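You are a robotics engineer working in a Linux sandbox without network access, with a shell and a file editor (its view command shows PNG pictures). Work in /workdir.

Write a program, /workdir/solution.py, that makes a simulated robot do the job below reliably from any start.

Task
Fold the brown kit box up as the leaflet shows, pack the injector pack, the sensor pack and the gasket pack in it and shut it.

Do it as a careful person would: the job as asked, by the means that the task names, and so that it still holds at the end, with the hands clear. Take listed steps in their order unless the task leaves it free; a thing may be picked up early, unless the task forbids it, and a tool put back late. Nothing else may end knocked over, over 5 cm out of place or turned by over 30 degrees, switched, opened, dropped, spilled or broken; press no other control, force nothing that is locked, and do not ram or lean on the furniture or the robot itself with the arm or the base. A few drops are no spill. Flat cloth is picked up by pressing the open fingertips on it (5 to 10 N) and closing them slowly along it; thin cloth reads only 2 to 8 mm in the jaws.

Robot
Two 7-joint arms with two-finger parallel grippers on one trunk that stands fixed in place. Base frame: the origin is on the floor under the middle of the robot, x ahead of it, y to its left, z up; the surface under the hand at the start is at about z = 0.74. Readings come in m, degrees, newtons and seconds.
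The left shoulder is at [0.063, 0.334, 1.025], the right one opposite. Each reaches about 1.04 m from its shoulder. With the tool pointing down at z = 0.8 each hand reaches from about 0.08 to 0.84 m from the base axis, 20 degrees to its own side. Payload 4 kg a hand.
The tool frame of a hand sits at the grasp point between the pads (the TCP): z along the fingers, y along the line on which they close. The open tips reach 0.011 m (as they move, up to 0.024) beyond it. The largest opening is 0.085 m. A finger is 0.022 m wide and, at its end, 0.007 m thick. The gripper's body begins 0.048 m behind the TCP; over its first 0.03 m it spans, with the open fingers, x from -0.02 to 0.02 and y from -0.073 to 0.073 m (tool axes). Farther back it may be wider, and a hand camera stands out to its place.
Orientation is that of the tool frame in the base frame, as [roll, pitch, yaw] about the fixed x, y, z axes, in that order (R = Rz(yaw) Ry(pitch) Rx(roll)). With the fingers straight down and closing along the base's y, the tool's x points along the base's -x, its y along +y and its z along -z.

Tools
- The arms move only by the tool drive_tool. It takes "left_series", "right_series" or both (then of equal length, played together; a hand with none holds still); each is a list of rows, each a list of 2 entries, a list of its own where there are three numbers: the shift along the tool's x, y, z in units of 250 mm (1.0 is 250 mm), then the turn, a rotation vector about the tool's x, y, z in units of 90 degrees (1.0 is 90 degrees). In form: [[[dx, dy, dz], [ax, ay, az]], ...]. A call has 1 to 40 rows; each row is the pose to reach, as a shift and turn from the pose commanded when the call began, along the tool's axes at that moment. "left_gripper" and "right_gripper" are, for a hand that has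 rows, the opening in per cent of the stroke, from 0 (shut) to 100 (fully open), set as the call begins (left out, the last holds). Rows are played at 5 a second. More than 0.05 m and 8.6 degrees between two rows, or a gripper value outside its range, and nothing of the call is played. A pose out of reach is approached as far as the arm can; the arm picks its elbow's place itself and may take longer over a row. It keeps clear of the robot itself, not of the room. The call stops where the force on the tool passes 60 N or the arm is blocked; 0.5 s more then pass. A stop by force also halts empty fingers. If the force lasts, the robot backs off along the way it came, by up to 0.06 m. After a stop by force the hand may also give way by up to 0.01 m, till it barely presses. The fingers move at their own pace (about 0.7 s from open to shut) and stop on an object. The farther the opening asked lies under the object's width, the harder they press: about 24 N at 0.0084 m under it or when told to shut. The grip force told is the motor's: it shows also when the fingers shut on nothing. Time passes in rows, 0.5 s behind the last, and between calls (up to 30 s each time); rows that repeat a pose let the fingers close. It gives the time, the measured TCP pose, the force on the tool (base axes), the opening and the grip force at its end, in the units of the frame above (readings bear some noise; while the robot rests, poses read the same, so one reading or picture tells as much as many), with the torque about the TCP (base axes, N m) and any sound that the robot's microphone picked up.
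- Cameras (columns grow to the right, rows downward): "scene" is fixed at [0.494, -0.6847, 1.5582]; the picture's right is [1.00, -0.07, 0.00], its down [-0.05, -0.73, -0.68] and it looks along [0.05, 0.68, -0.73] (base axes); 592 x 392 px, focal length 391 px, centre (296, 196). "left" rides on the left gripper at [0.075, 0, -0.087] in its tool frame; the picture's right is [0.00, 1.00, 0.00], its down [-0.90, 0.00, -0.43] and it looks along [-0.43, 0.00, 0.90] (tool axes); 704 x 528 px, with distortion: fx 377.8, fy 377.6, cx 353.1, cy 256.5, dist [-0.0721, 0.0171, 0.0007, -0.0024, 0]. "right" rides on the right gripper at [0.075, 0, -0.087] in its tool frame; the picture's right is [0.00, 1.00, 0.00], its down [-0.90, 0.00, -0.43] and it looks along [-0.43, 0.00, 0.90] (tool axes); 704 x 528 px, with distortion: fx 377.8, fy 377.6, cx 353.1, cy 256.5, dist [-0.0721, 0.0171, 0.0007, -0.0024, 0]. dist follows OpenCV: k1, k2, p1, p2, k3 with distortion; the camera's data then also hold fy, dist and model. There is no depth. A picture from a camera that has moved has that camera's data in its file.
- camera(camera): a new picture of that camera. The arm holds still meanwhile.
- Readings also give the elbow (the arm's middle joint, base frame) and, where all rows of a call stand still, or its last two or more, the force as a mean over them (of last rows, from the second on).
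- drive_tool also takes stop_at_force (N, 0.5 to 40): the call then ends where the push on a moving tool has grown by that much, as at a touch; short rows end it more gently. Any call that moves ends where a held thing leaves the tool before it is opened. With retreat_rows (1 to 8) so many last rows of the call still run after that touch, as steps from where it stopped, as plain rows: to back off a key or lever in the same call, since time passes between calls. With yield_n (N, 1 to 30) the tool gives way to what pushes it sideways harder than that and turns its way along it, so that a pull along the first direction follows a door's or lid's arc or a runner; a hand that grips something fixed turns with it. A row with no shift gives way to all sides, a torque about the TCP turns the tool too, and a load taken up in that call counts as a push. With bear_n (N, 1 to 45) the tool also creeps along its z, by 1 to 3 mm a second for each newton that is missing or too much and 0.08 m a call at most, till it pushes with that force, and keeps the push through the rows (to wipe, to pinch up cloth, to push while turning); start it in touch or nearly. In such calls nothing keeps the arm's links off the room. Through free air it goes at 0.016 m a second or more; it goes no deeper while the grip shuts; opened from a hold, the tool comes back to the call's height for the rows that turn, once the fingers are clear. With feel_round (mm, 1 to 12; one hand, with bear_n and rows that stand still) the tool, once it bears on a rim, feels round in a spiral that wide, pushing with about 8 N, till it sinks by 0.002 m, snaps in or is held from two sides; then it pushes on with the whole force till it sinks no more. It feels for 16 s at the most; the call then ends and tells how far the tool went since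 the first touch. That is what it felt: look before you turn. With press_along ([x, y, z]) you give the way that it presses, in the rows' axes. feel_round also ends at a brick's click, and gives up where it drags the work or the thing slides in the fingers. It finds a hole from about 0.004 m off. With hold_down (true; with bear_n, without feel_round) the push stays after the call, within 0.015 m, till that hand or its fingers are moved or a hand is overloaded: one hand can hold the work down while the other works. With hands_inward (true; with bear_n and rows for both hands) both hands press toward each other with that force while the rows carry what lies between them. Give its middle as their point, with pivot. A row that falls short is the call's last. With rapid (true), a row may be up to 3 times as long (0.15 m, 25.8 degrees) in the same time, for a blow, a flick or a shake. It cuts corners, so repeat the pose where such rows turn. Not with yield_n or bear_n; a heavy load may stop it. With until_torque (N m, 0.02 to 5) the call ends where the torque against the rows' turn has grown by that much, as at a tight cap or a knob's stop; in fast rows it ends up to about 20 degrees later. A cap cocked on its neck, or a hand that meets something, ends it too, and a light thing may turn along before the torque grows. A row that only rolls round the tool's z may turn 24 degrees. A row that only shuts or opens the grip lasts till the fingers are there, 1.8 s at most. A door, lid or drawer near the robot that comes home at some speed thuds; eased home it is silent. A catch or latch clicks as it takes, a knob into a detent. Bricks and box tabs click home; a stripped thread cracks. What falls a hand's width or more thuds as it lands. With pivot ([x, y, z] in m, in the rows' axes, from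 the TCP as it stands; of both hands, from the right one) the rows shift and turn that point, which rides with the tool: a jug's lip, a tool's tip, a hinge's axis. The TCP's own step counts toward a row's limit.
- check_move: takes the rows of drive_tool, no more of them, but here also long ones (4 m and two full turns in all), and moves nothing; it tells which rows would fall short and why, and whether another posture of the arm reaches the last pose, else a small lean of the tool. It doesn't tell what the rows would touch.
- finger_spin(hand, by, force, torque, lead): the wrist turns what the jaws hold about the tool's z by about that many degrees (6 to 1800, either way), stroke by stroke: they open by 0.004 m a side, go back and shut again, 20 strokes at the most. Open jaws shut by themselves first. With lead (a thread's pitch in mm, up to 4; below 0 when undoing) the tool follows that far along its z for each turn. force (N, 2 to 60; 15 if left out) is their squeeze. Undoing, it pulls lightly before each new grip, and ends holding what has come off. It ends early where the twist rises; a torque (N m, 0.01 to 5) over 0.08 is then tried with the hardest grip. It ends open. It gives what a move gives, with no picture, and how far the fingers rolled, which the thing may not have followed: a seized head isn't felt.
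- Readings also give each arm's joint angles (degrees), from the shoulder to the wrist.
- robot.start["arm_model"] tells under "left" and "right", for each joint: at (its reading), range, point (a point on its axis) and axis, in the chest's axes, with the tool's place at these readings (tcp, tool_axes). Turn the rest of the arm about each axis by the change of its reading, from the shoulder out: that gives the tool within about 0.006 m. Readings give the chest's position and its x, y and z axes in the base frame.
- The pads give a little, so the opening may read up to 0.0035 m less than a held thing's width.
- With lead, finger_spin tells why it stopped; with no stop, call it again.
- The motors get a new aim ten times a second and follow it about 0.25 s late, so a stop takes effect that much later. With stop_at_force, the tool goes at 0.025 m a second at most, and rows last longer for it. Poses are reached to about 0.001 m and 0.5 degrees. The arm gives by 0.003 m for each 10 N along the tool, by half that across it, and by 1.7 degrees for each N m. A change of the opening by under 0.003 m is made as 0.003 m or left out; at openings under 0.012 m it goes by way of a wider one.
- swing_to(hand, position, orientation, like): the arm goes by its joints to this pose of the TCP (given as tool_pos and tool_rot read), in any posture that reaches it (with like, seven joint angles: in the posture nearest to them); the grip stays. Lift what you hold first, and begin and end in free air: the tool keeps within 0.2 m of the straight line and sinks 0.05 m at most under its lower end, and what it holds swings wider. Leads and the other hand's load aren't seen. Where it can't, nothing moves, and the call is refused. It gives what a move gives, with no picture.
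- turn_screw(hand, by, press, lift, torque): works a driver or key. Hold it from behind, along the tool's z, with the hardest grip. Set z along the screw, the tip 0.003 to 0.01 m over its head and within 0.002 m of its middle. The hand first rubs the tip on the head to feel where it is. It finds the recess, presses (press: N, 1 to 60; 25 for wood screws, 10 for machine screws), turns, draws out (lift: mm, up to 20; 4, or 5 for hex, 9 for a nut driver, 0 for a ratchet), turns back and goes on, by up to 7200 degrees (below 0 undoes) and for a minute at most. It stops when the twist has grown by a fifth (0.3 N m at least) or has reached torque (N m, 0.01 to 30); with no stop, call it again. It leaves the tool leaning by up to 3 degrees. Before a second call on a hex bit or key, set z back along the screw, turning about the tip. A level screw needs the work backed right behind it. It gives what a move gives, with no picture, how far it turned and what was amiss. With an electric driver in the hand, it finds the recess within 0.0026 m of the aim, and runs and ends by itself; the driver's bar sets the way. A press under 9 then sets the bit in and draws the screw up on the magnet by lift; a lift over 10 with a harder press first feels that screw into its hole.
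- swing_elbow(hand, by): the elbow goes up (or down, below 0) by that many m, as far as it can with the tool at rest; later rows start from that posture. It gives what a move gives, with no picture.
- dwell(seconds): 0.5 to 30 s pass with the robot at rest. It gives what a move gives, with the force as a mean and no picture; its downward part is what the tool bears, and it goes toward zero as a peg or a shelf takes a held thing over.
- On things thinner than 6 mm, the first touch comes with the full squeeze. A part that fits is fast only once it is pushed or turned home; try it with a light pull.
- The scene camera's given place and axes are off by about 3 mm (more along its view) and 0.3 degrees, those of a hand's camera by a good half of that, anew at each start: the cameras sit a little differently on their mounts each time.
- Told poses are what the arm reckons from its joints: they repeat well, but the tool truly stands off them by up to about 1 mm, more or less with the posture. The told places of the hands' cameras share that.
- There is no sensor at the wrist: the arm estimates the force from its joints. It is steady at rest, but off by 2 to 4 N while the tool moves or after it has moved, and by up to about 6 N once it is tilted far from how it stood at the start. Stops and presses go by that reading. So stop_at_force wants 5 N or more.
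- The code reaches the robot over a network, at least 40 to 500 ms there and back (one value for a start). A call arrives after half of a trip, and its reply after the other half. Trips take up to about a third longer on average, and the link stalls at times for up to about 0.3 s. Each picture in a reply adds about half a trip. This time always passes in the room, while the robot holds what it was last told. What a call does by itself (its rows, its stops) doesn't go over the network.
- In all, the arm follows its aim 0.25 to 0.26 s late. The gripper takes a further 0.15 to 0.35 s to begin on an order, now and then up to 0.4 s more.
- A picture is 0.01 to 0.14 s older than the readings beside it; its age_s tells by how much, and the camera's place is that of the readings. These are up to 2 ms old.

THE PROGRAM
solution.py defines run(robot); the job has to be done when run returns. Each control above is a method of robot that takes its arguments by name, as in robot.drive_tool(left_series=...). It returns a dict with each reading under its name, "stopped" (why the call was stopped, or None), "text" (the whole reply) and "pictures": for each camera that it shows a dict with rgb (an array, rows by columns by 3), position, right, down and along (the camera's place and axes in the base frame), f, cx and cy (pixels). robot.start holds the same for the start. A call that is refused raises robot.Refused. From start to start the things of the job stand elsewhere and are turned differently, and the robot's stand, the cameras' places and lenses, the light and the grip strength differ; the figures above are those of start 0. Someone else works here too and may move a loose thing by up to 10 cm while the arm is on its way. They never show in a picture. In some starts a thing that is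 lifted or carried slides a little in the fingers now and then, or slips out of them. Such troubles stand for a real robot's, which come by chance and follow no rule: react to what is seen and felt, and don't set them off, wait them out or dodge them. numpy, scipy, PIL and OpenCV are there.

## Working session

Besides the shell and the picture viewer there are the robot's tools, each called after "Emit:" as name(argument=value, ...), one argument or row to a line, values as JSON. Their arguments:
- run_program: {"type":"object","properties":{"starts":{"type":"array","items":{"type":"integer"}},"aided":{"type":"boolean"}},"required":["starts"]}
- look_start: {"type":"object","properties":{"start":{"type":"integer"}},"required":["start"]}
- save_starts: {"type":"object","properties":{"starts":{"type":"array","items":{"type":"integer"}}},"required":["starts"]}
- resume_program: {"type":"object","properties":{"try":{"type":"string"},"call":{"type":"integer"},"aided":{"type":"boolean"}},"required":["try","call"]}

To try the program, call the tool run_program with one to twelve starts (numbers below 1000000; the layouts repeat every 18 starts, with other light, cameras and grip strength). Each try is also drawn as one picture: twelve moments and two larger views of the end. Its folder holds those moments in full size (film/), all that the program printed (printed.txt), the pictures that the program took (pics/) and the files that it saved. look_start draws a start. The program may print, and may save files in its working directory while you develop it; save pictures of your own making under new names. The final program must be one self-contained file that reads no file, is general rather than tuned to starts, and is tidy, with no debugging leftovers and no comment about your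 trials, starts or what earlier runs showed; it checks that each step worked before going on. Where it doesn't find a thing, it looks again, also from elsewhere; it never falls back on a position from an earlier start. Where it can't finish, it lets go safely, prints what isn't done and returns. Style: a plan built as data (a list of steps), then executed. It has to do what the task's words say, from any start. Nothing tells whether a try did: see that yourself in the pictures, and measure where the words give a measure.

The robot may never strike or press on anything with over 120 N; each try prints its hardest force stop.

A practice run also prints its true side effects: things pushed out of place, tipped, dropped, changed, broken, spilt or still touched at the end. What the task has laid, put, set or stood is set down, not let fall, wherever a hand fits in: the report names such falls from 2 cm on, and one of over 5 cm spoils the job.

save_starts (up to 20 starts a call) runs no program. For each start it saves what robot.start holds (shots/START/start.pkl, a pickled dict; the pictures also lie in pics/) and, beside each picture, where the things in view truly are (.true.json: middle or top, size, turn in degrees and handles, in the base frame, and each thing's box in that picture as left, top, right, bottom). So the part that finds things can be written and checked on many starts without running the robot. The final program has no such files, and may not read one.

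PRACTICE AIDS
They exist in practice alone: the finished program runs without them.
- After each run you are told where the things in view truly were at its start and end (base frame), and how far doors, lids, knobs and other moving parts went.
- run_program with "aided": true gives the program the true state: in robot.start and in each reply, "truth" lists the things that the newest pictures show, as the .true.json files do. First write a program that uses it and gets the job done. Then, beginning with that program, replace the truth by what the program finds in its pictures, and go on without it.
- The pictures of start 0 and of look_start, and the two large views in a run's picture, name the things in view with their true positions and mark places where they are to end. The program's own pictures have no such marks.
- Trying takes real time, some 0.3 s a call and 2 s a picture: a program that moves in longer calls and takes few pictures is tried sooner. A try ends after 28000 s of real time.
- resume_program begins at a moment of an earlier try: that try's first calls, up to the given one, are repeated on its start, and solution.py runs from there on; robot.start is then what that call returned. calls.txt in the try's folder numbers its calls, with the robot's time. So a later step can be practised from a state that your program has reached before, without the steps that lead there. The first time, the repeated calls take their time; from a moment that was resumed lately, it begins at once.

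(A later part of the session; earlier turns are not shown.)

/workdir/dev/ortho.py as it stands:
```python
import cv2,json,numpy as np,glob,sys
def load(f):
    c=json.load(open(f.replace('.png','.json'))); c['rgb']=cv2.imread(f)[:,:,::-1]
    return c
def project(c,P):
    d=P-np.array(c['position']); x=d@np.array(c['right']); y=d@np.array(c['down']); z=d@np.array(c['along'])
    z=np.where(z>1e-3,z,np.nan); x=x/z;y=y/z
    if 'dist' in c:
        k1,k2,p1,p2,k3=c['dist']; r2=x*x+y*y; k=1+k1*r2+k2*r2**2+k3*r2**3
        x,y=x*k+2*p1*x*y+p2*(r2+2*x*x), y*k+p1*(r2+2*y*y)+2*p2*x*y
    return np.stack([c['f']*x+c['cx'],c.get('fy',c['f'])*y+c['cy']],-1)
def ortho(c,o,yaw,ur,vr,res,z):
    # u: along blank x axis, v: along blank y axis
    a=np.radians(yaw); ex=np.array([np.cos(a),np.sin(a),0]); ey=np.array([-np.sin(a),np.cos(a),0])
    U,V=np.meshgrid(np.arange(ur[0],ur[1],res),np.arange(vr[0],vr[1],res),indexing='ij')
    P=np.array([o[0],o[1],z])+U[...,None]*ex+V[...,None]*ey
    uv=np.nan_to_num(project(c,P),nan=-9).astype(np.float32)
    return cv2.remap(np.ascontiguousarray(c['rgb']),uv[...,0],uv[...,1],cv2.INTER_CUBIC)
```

```bash
cd /workdir; cat > dev/geo.py <<'EOF'
import json,numpy as np
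from collections import defaultdict
D=defaultdict(list); POSE={}
for s in range(18):
    T={}
    for c in ['scene','left','right']:
        for t in json.load(open(f'shots/{s}/pics/000_{c}.true.json'))['things']: T[t['name']]=t
    b=T['brown kit box']; o=np.array(b['centre'][:2])
    # yaw from long baseline
    p=np.array(T['brown kit box lid flap']['centre'][:2]); q=np.array(T['brown kit box inner wall']['centre'][:2]) if 'brown kit box inner wall' in T else o
    ev=(q-p)/np.linalg.norm(q-p); eu=np.array([ev[1],-ev[0]])
    POSE[s]=[*o,np.degrees(np.arctan2(eu[1],eu[0]))]
    for k,t in T.items():
        if 'pivot' in t:
            d=np.array(t['pivot'][:2])-o; c=np.array(t['centre'][:2])-o
            D[k].append([d@eu,d@ev,c@eu,c@ev])
json.dump(POSE,open('dev/poses.json','w'))
for k,v in sorted(D.items()): print(k,len(v),np.round(np.mean(v,0)*1000,2))
EOF
python3 dev/geo.py; python3 -c "
import sys,pickle; sys.path.insert(0,'dev')
from ortho import *
P=json.load(open('dev/poses.json'))
out=[]
for s in range(18):
    d=pickle.load(open(f'shots/{s}/start.pkl','rb'))['pictures']
    ims={k:ortho(d[k],[0,0],0,(0.25,1.0),(-0.6,0.6),0.0025,0.741) for k in d}
    im=ims['scene'].copy()
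    for k in ('left','right'):
        c=dict(d[k]); m=np.ones(c['rgb'].shape[:2],np.uint8)*255; m[300:,:235]=0; m[300:,470:]=0; m[485:]=0; c['rgb']=m
        w=ortho(c,[0,0],0,(0.25,1.0),(-0.6,0.6),0.0025,0.741)>200
        im[w]=ims[k][w]
    im=np.ascontiguousarray(im[:,:,::-1])
    for x in (0.4,0.5,0.6,0.7,0.8): y=int((x-0.25)/0.0025); cv2.line(im,(0,y),(12,y),(0,255,255))
    cv2.putText(im,str(s),(15,20),0,0.6,(0,0,255),2)
    out.append(im)
out+= [out[0]*0]*2
cv2.imwrite('/tmp/a.png',np.vstack([np.hstack(out[i*4:i*4+4]) for i in range(5)]))
"
```

```text
Traceback (most recent call last):
  File "/workdir/dev/geo.py", line 10, in <module>
    p=np.array(T['brown kit box lid flap']['centre'][:2]); q=np.array(T['brown kit box inner wall']['centre'][:2]) if 'brown kit box inner wall' in T else o
               ~^^^^^^^^^^^^^^^^^^^^^^^^^^
KeyError: 'brown kit box lid flap'
Traceback (most recent call last):
  File "<string>", line 4, in <module>
    P=json.load(open('dev/poses.json'))
                ~~~~^^^^^^^^^^^^^^^^^^
FileNotFoundError: [Errno 2] No such file or directory: 'dev/poses.json'
```

View /tmp/a.png

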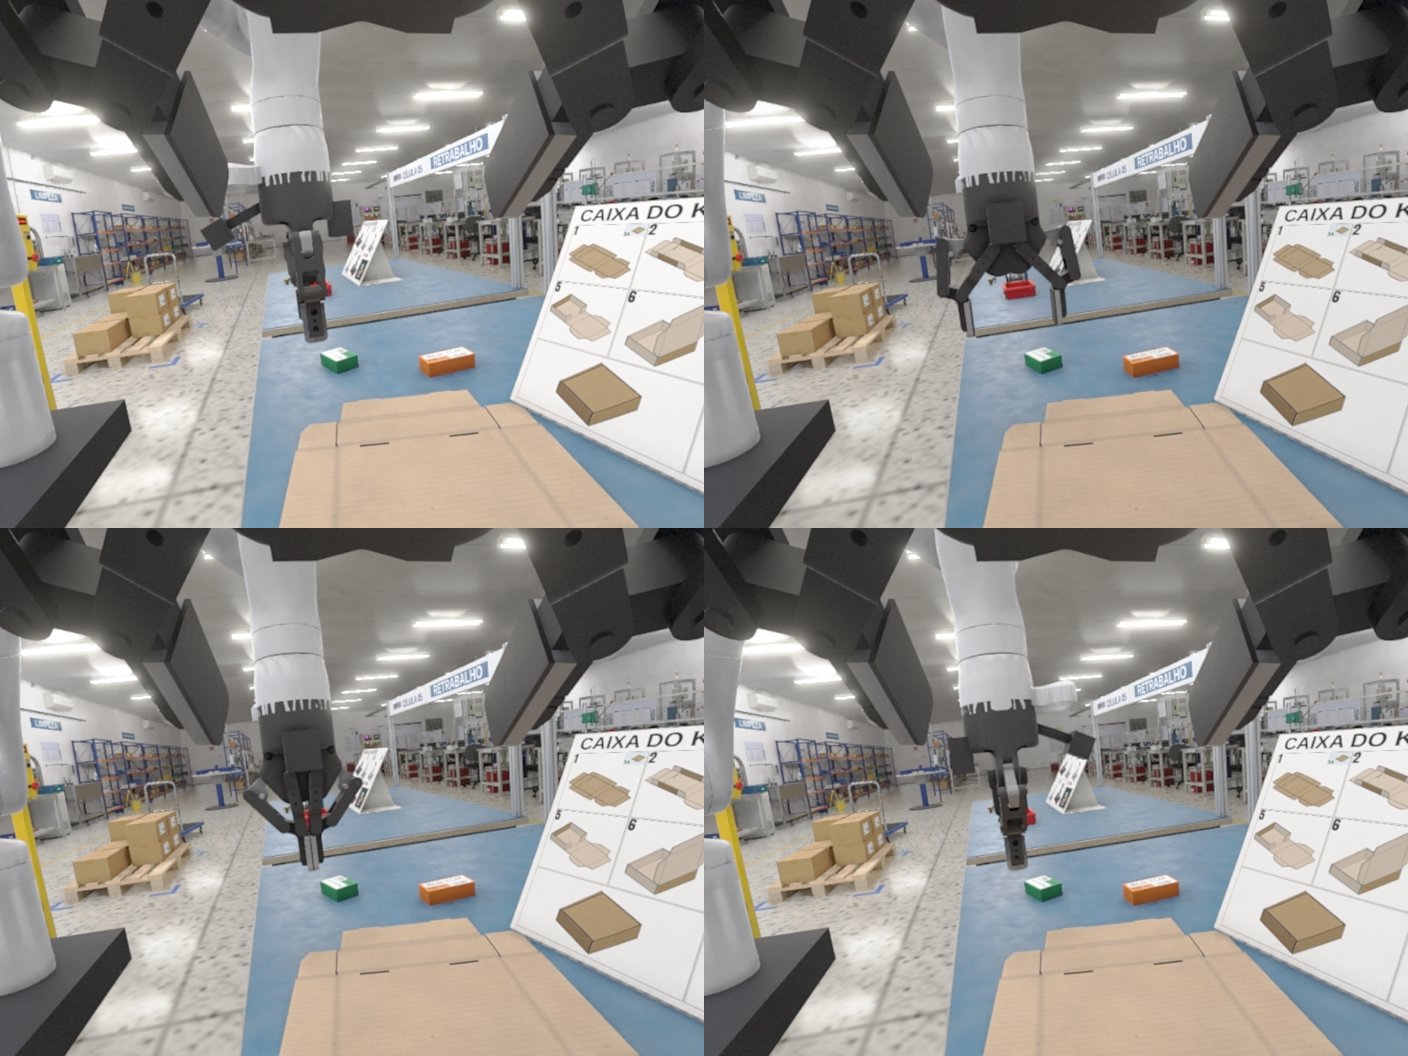

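```bash
cd /workdir; ls; ls dev; cat dev/lib1.py; cat dev/ortho.py; cat dev/geo.py; ls runs
```

```text
dev
pics
runs
shots
solution.py
start0
geo.py
lib0.py
lib1.py
ortho.py
import re, numpy as np, cv2, json, pickle
from scipy.spatial.transform import Rotation as Rot
np.set_printoptions(precision=1,suppress=True,linewidth=200)
def RPY(r): return Rot.from_euler('xyz', r, degrees=True).as_matrix()
def rpy(R): return Rot.from_matrix(R).as_euler('xyz', degrees=True)
def rv(ax, deg): ax=np.asarray(ax,float); return Rot.from_rotvec(ax/np.linalg.norm(ax)*np.radians(deg)).as_matrix()
def Rx(a): return rv([1,0,0],a)
def Ry(a): return rv([0,1,0],a)
def Rz(a): return rv([0,0,1],a)
def sind(a): return np.sin(np.radians(a))
def cosd(a): return np.cos(np.radians(a))
DOWN = RPY([180,0,180])
TIP=23.6
HANDS=('left','right')
class Bot:
    """works in mm in the box frame"""
    def __init__(s, robot):
        s.r=robot; s.last=robot.start; s.truth={}
        s.cmd={}
        for h in HANDS: s.sync(h)
        s.o=np.zeros(3); s.B=np.eye(3); s.take(robot.start)
    def take(s,r):
        s.fresh=set()
        for t in r.get('truth',[]): s.truth[t['name'].replace('brown kit box','').strip()]=t; s.fresh.add(t['name'].replace('brown kit box','').strip())
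    def frame(s,x=None,y=None,yaw=None):
        if x is None:
            t=s.truth['']; x,y=t['centre'][:2]; yaw=t['yaw']-180
        s.o=np.array([x,y,0.74])*1000; s.B=Rz(yaw)
    def meas(s,h): return (np.array(s.last[h+'_tool_pos'])*1000,RPY(s.last[h+'_tool_rot']))
    def sync(s,h): s.cmd[h]=s.meas(h)
    def pose(s,p,R,pt=(0,0,TIP)):
        R=s.B@R; return (s.o+s.B@np.asarray(p,float)-R@np.asarray(pt,float),R)
    def where(s,h,pt=(0,0,TIP),cmd=False):
        p,R=s.cmd[h] if cmd else s.meas(h); return s.B.T@(p+R@np.asarray(pt,float)-s.o)
    def force(s,h): return s.B.T@np.array(s.last[h+'_wrist_force'])
    def dense(s,h,way,step,dstep):
        out=[]; p0,R0=s.cmd[h]
        for p,R in way:
            v=Rot.from_matrix(R0.T@R).as_rotvec()
            n=int(max(1,np.ceil(np.linalg.norm(p-p0)/step),np.ceil(np.degrees(np.linalg.norm(v))/dstep)))
            out+=[(p0+(p-p0)*i/n,R0@Rot.from_rotvec(v*i/n).as_matrix()) for i in range(1,n+1)]
            p0,R0=p,R
        return out
    def run(s,left=None,right=None,lg=None,rg=None,step=40,dstep=8,**kw):
        ways={h:s.dense(h,w,step,dstep) for h,w in (('left',left),('right',right)) if w}
        for h,g in (('left',lg),('right',rg)):
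            if g is not None and h not in ways: ways[h]=[s.cmd[h]]
        n=max(len(w) for w in ways.values())
        for w in ways.values(): w+=[w[-1]]*(n-len(w))
        i=0; first=True
        while i<n:
            a={}
            for h,w in ways.items():
                p0,R0=s.cmd[h]
                a[h+'_series']=[[list(R0.T@(p-p0)/250),list(Rot.from_matrix(R0.T@R).as_rotvec()/(np.pi/2))] for p,R in w[i:i+40]]
                g=lg if h=='left' else rg
                if g is not None and first: a[h+'_gripper']=g
            first=False
            s.last=s.r.drive_tool(**a,**kw); s.take(s.last)
            for l in s.last['text'].split('\n'):
                if not any(k in l for k in ('time:','_tool_','_wrist_','_moment','_finger_','_joint a','_elbow','chest','joints allow')): print('  !',l)
            if s.last['stopped']:
                for h in HANDS:
                    if h not in ways: ways[h]=[s.cmd[h]]*n
                    s.sync(h)
                if 'held thing' not in s.last['stopped']: break
                i=min(n-1,i+int(re.search(r'row (\d+)',s.last['text']).group(1))-1)
                continue
            for h,w in ways.items(): s.cmd[h]=w[i:i+40][-1]
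            i+=40
        return s.last
    def go(s,h,way,g=None,**kw):
        if isinstance(way,tuple): way=[way]
        return s.run(**{h:way,h[0]+'g':g},**kw)
    def look(s,c):
        r=s.r.camera(camera=c); s.take(r); return r['pictures'][c]
    def ang(s):
        short=lambda k:''.join(w[0] for w in k.split()).upper() if ' ' in k else k
        t=s.truth.get('',{})
        return ' '.join(f"{short(k)}={t['now']:.0f}" for k,t in sorted(s.truth.items()) if 'now' in t and k in s.fresh and abs(t['now'])>0.5)+f" box={s.B.T@(np.array(t['centre'])*1000-s.o)} {t['yaw']} {t['tilt']}"
    def log(s,tag,hs=HANDS):
        print(tag,' '.join(f"{h[0].upper()} {s.where(h)} F{s.force(h)} g{s.last[h+'_finger_gap']*1000:.0f}" for h in hs),s.ang())
def tipz(g): return np.sqrt(57.5**2-(g/2-5.6)**2)-33.6
import cv2,json,numpy as np,glob,sys
def load(f):
    c=json.load(open(f.replace('.png','.json'))); c['rgb']=cv2.imread(f)[:,:,::-1]
    return c
def project(c,P):
    d=P-np.array(c['position']); x=d@np.array(c['right']); y=d@np.array(c['down']); z=d@np.array(c['along'])
    z=np.where(z>1e-3,z,np.nan); x=x/z;y=y/z
    if 'dist' in c:
        k1,k2,p1,p2,k3=c['dist']; r2=x*x+y*y; k=1+k1*r2+k2*r2**2+k3*r2**3
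        x,y=x*k+2*p1*x*y+p2*(r2+2*x*x), y*k+p1*(r2+2*y*y)+2*p2*x*y
    return np.stack([c['f']*x+c['cx'],c.get('fy',c['f'])*y+c['cy']],-1)
def ortho(c,o,yaw,ur,vr,res,z):
    # u: along blank x axis, v: along blank y axis
    a=np.radians(yaw); ex=np.array([np.cos(a),np.sin(a),0]); ey=np.array([-np.sin(a),np.cos(a),0])
    U,V=np.meshgrid(np.arange(ur[0],ur[1],res),np.arange(vr[0],vr[1],res),indexing='ij')
    P=np.array([o[0],o[1],z])+U[...,None]*ex+V[...,None]*ey
    uv=np.nan_to_num(project(c,P),nan=-9).astype(np.float32)
    return cv2.remap(np.ascontiguousarray(c['rgb']),uv[...,0],uv[...,1],cv2.INTER_CUBIC)
import json,numpy as np
from collections import defaultdict
D=defaultdict(list); POSE={}
for s in range(18):
    T={}
    for c in ['scene','left','right']:
        for t in json.load(open(f'shots/{s}/pics/000_{c}.true.json'))['things']: T[t['name']]=t
    b=T['brown kit box']; o=np.array(b['centre'][:2])
    # yaw from long baseline
    p=np.array(T['brown kit box lid flap']['centre'][:2]); q=np.array(T['brown kit box inner wall']['centre'][:2]) if 'brown kit box inner wall' in T else o
    ev=(q-p)/np.linalg.norm(q-p); eu=np.array([ev[1],-ev[0]])
    POSE[s]=[*o,np.degrees(np.arctan2(eu[1],eu[0]))]
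    for k,t in T.items():
        if 'pivot' in t:
            d=np.array(t['pivot'][:2])-o; c=np.array(t['centre'][:2])-o
            D[k].append([d@eu,d@ev,c@eu,c@ev])
json.dump(POSE,open('dev/poses.json','w'))
for k,v in sorted(D.items()): print(k,len(v),np.round(np.mean(v,0)*1000,2))
002_start0
003_start0
004_start0
005_start10
006_start10
007_start10
008_start10
009_start10
010_start10
011_start10
012_start10
013_start10
014_start10
015_start10
```

View /workdir/start0/pics/000_scene.png

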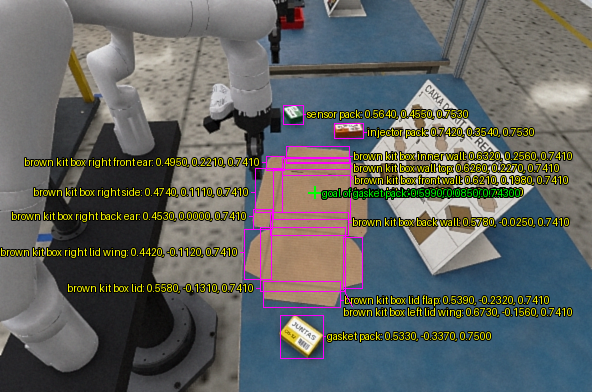

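View /workdir/start0/pics/000_right.png

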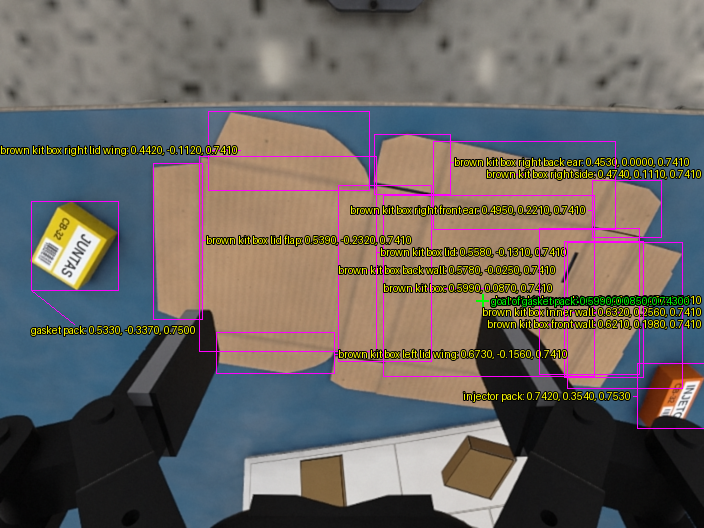

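```bash
cd /workdir; cat > dev/geo.py <<'E'
import json,numpy as np,sys,cv2
sys.path.insert(0,'dev')
from ortho import *
POSE={}
ims=[]
for s in range(18):
    T={}
    for c in ['scene','left','right']:
        for t in json.load(open(f'shots/{s}/pics/000_{c}.true.json'))['things']: T[t['name']]=t
    b=T['brown kit box']; o=np.array(b['centre'][:2])
    POSE[s]=[*o,b['yaw']-180]
    acc=None
    for c in ['scene','left','right']:
        cam=load(f'shots/{s}/pics/000_{c}.png')
        im=ortho(cam,(0,0),0,(0.25,1.15),(-0.65,0.65),0.004,0.74)
        if acc is None: acc=im.copy(); sc=im.copy()
        else:
            m=(im.max(2)>70)
            acc[m]=im[m]
    acc=acc[::-1,::-1].copy()
    cv2.putText(acc,str(s),(5,20),0,0.7,(255,255,0),2)
    for x in (0.4,0.6,0.8,1.0):
        r=int((1.15-x)/0.004); cv2.line(acc,(0,r),(8,r),(255,0,0),2)
    ims.append(acc)
json.dump(POSE,open('dev/poses.json','w'))
M=np.vstack([np.hstack(ims[i*5:i*5+5]+[np.zeros_like(ims[0])]*(5-len(ims[i*5:i*5+5]))) for i in range(4)])
cv2.imwrite('/tmp/lay.png',M[:,:,::-1]); print(M.shape)
for s in POSE: print(s,POSE[s])
print([k for k in T])
E
python3 dev/geo.py
```

```text
(900, 1625, 3)
0 [np.float64(0.599), np.float64(0.087), -11.0]
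1 [np.float64(0.553), np.float64(0.173), -1.0]
2 [np.float64(0.482), np.float64(-0.012), -8.0]
3 [np.float64(0.572), np.float64(0.078), -2.0]
4 [np.float64(0.49), np.float64(0.054), -351.0]
5 [np.float64(0.507), np.float64(0.19), -23.0]
6 [np.float64(0.467), np.float64(0.052), -13.0]
7 [np.float64(0.652), np.float64(0.139), -25.0]
8 [np.float64(0.655), np.float64(0.026), -12.0]
9 [np.float64(0.568), np.float64(0.148), -8.0]
10 [np.float64(0.569), np.float64(0.06), -357.0]
11 [np.float64(0.519), np.float64(0.151), -353.0]
12 [np.float64(0.624), np.float64(0.131), -4.0]
13 [np.float64(0.514), np.float64(0.023), -360.0]
14 [np.float64(0.514), np.float64(0.023), -17.0]
15 [np.float64(0.594), np.float64(-0.007), -10.0]
16 [np.float64(0.621), np.float64(0.118), -19.0]
17 [np.float64(0.584), np.float64(0.078), -6.0]
['brown kit box', 'injector pack', 'brown kit box inside', 'sensor pack', 'gasket pack', 'brown kit box lid', 'brown kit box back wall', 'brown kit box right lid wing', 'brown kit box inner wall', 'brown kit box right back ear', 'brown kit box wall top', 'brown kit box front wall', 'brown kit box right front ear', 'brown kit box lid flap', 'brown kit box left lid wing', 'brown kit box left back ear']
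```

View /tmp/lay.png

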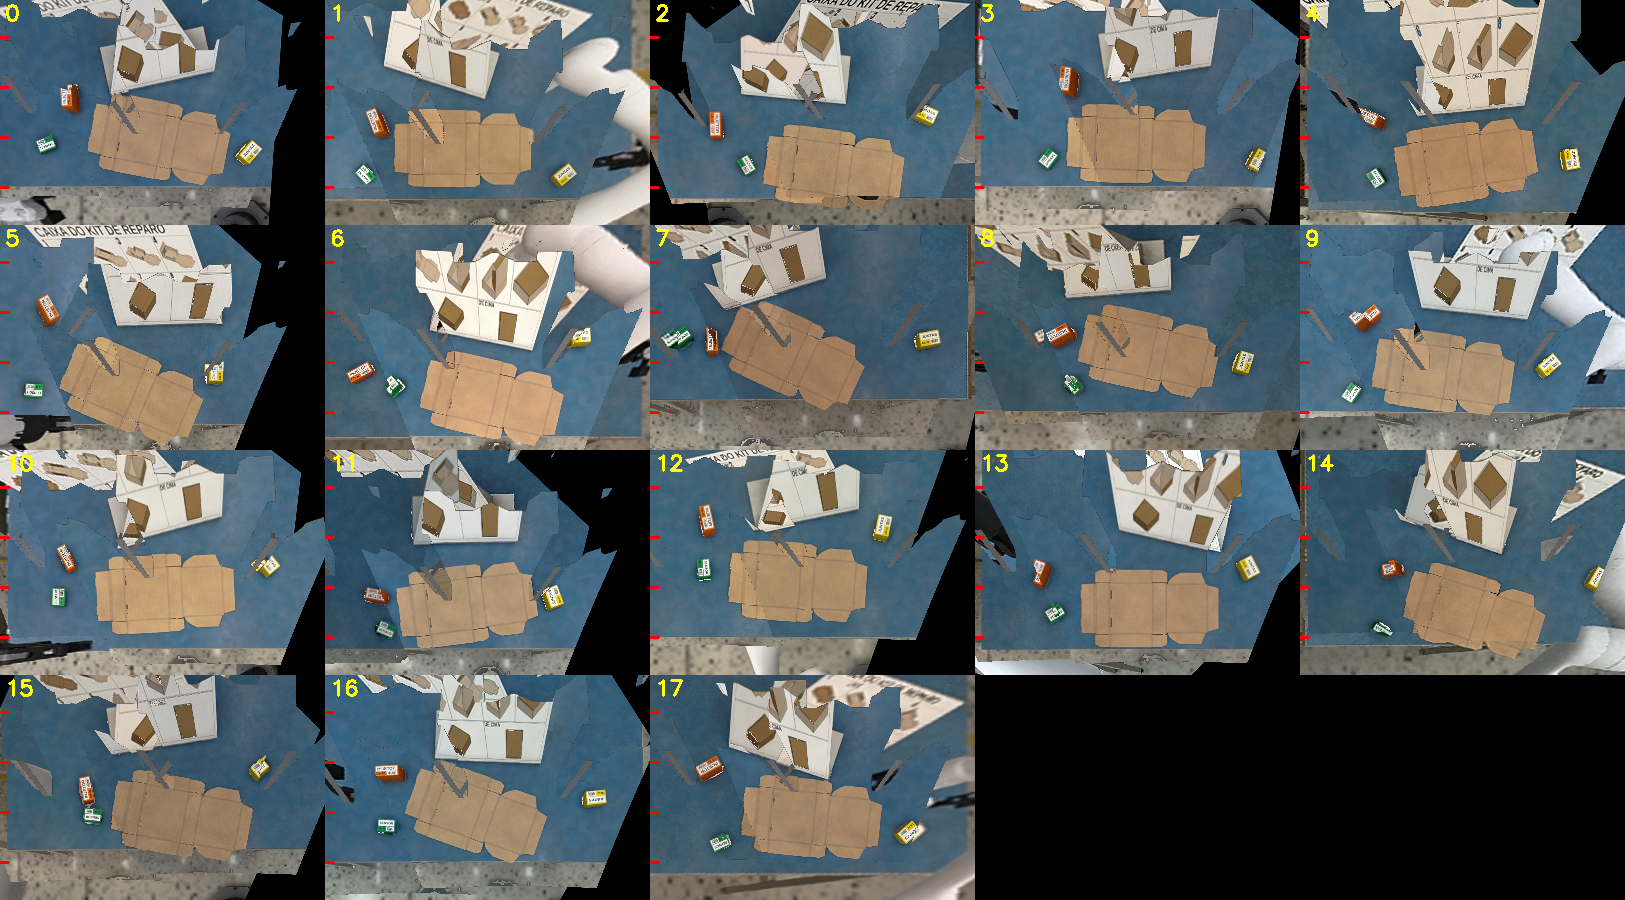

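```bash
cd /workdir; python3 - <<'E'
import pickle,numpy as np,json
s=pickle.load(open('shots/10/start.pkl','rb'))
print(s.keys())
print(json.dumps(s['arm_model'])[:3500])
for i in range(18):
    s=pickle.load(open(f'shots/{i}/start.pkl','rb'))
    print(i,s['chest position'],s['left_tool_pos'],s['left_joint angles'],s['right_tool_pos'],s['right_joint angles'])
E
python3 -c "
import os
os.environ['MUJOCO_GL']='osmesa'
import mujoco
" 2>&1 | tail -1; pip list 2>/dev/null | head -60
```

```text
dict_keys(['stopped', 'text', 'time', 'left_tool_pos', 'left_tool_rot', 'left_wrist_force', 'left_moment', 'left_finger_gap', 'left_finger_force', 'left_joint angles', 'left_elbow', 'right_tool_pos', 'right_tool_rot', 'right_wrist_force', 'right_moment', 'right_finger_gap', 'right_finger_force', 'right_joint angles', 'right_elbow', 'chest position', 'chest axes', 'pictures', 'arm_model'])
{"left": {"at": [29.27, 29.89, 46.26, 86.93, -22.26, 72.58, -160.33], "range": [[-175.0, 175.0], [-126.0, 126.0], [-175.0, 175.0], [2.0, 145.0], [-175.0, 175.0], [-117.0, 117.0], [-175.0, 175.0]], "point": [[0.06, 0.33, -0.1284], [0.0626, 0.3347, 0.0], [0.1572, 0.289, 0.1824], [0.25, 0.2319, 0.3625], [0.4385, 0.2936, 0.2981], [0.5337, 0.3277, 0.2666], [0.5342, 0.3273, 0.0992]], "axis": [[0.0, 0.0, -1.0], [0.4889, 0.8723, 0.0], [0.4348, -0.2437, 0.8669], [-0.2083, 0.9094, 0.3601], [0.8982, 0.3236, -0.2976], [-0.3395, 0.9406, -0.0018], [0.0024, -0.001, -1.0]], "slides": [false, false, false, false, false, false, false], "tcp": [0.5345, 0.3272, -0.0429], "tool_axes": [[-1.0, -0.003, -0.0024], [-0.003, 1.0, -0.001], [0.0024, -0.001, -1.0]]}, "right": {"at": [-2.72, 20.15, -40.86, 85.78, 13.27, 79.02, 141.06], "range": [[-175.0, 175.0], [-126.0, 126.0], [-175.0, 175.0], [2.0, 145.0], [-175.0, 175.0], [-117.0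, 117.0], [-175.0, 175.0]], "point": [[0.06, -0.33, -0.1284], [0.0597, -0.3354, 0.0], [0.1318, -0.3452, 0.1975], [0.2006, -0.3436, 0.3964], [0.3561, -0.2101, 0.3581], [0.4368, -0.1446, 0.3379], [0.4367, -0.1445, 0.1704]], "axis": [[0.0, 0.0, 1.0], [0.0475, 0.9989, 0.0], [-0.3441, 0.0164, -0.9388], [-0.5775, 0.7847, 0.2254], [-0.7637, -0.6168, 0.1908], [-0.6283, 0.778, 0.0001], [0.0003, 0.0001, 1.0]], "slides": [false, false, false, false, false, false, false], "tcp": [0.4366, -0.1445, 0.0284], "tool_axes": [[-1.0, 0.0002, 0.0003], [0.0002, 1.0, -0.0001], [-0.0003, -0.0001, -1.0]]}}
0 [-0.0, -0.0001, 1.0246] [0.5077, 0.3316, 1.0496] [39.8, 27.8, 64.3, 83.7, -25.0, 84.0, -155.5] [0.4566, -0.0557, 1.0016] [21.7, 27.2, -20.3, 81.1, 9.5, 73.4, 137.3]
1 [0.0, 0.0002, 1.0249] [0.5365, 0.4494, 1.0232] [18.2, 33.1, 56.8, 78.3, -27.4, 82.9, -142.6] [0.3755, 0.0116, 1.0569] [46.2, 21.7, -1.3, 77.4, 0.4, 81.0, 132.5]
2 [0.0, -0.0001, 1.0248] [0.4776, 0.2593, 1.0152] [-26.0, 25.7, -52.7, 90.2, 21.0, 74.6, 150.4] [0.5011, -0.2106, 1.0244] [-18.3, 31.1, -55.3, 82.5, 25.6, 79.7, 142.3]
3 [-0.0, 0.0, 1.0247] [0.4585, 0.2918, 1.0722] [-40.4, 25.8, -69.8, 86.0, 24.2, 85.0, 150.3] [0.5189, -0.1607, 1.0072] [-3.4, 31.8, -40.0, 78.3, 20.3, 77.2, 143.1]
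4 [0.0002, -0.0001, 1.025] [0.4914, 0.2319, 1.0592] [-14.2, 23.2, -40.8, 80.8, 15.1, 81.4, 153.6] [0.446, -0.1122, 1.0739] [11.5, 20.3, -26.3, 78.7, 8.9, 83.0, 142.7]
5 [-0.0001, 0.0001, 1.0248] [0.5206, 0.5638, 0.9949] [-5.7, 33.3, 37.6, 75.8, -20.0, 77.6, -137.0] [0.3763, 0.0127, 1.0146] [46.4, 23.1, -1.1, 83.2, 0.5, 73.8, 132.4]
6 [-0.0002, 0.0001, 1.0248] [0.5363, 0.3418, 0.9776] [27.0, 30.4, 45.6, 86.8, -22.3, 72.2, -158.5] [0.3726, -0.0512, 1.0492] [33.4, 16.1, -10.9, 87.3, 3.1, 77.0, 135.4]
7 [0.0001, 0.0002, 1.0247] [0.4116, 0.3547, 1.0808] [114.7, -39.1, 74.0, 95.5, 37.5, 95.7, 139.4] [0.4466, -0.1079, 1.0656] [12.3, 20.9, -25.8, 79.3, 9.0, 81.8, 142.1]
8 [-0.0001, -0.0001, 1.0247] [0.4948, 0.2244, 1.0072] [-8.5, 24.3, -32.7, 87.1, 13.5, 72.5, 154.2] [0.4381, -0.1385, 1.0469] [-0.8, 20.6, -39.2, 86.0, 13.1, 78.0, 140.6]
9 [0.0, -0.0, 1.0248] [0.5194, 0.3509, 1.0094] [29.2, 27.2, 49.6, 86.5, -21.0, 76.0, -157.6] [0.3737, -0.0412, 1.0474] [38.0, 17.0, -6.1, 86.1, 1.8, 77.2, 135.7]
10 [-0.0002, -0.0, 1.0249] [0.5346, 0.3274, 0.9818] [29.3, 29.9, 46.3, 86.9, -22.3, 72.6, -160.3] [0.4366, -0.1446, 1.0532] [-2.7, 20.2, -40.9, 85.8, 13.3, 79.0, 141.1]
11 [-0.0, 0.0001, 1.0247] [0.4421, 0.4347, 1.0666] [29.7, 17.0, 60.8, 90.5, -15.0, 81.2, -147.6] [0.376, -0.0121, 1.0103] [43.6, 20.9, -2.0, 87.4, 0.8, 71.7, 134.3]
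12 [0.0, -0.0002, 1.0248] [0.5056, 0.4217, 1.02] [28.8, 31.5, 66.8, 86.4, -29.1, 81.2, -140.6] [0.5262, -0.1356, 0.9956] [-0.2, 34.4, -40.0, 76.5, 21.9, 76.7, 140.3]
13 [-0.0, 0.0001, 1.0248] [0.4554, 0.2958, 1.0649] [131.9, -44.7, 78.3, 90.7, 44.0, 97.7, 129.3] [0.4497, -0.0949, 1.0739] [16.0, 21.6, -22.8, 76.2, 8.2, 83.8, 141.7]
14 [-0.0001, 0.0, 1.0248] [0.5519, 0.3264, 0.9929] [-29.3, 36.9, -53.2, 79.4, 29.4, 78.0, 155.8] [0.5215, -0.1506, 1.0251] [-2.1, 31.9, -40.5, 74.8, 20.2, 80.4, 142.8]
15 [0.0, 0.0, 1.0248] [0.4746, 0.265, 1.0615] [-29.5, 24.8, -58.3, 84.2, 21.1, 82.7, 150.9] [0.4977, -0.2185, 1.0415] [-22.4, 32.4, -62.8, 81.0, 28.7, 83.6, 140.2]
16 [0.0002, 0.0001, 1.0247] [0.4224, 0.3425, 1.0816] [120.8, -44.1, 71.1, 93.8, 42.0, 100.1, 132.7] [0.4509, -0.0909, 1.0757] [16.2, 22.1, -23.3, 75.4, 8.6, 84.3, 141.1]
17 [-0.0, -0.0001, 1.0247] [0.5442, 0.3101, 0.9993] [-27.3, 35.2, -51.8, 80.1, 27.5, 78.0, 155.0] [0.5354, -0.0914, 0.9881] [10.9, 36.0, -29.3, 71.3, 17.3, 76.9, 140.7]
AttributeError: 'NoneType' object has no attribute 'glGetError'
```

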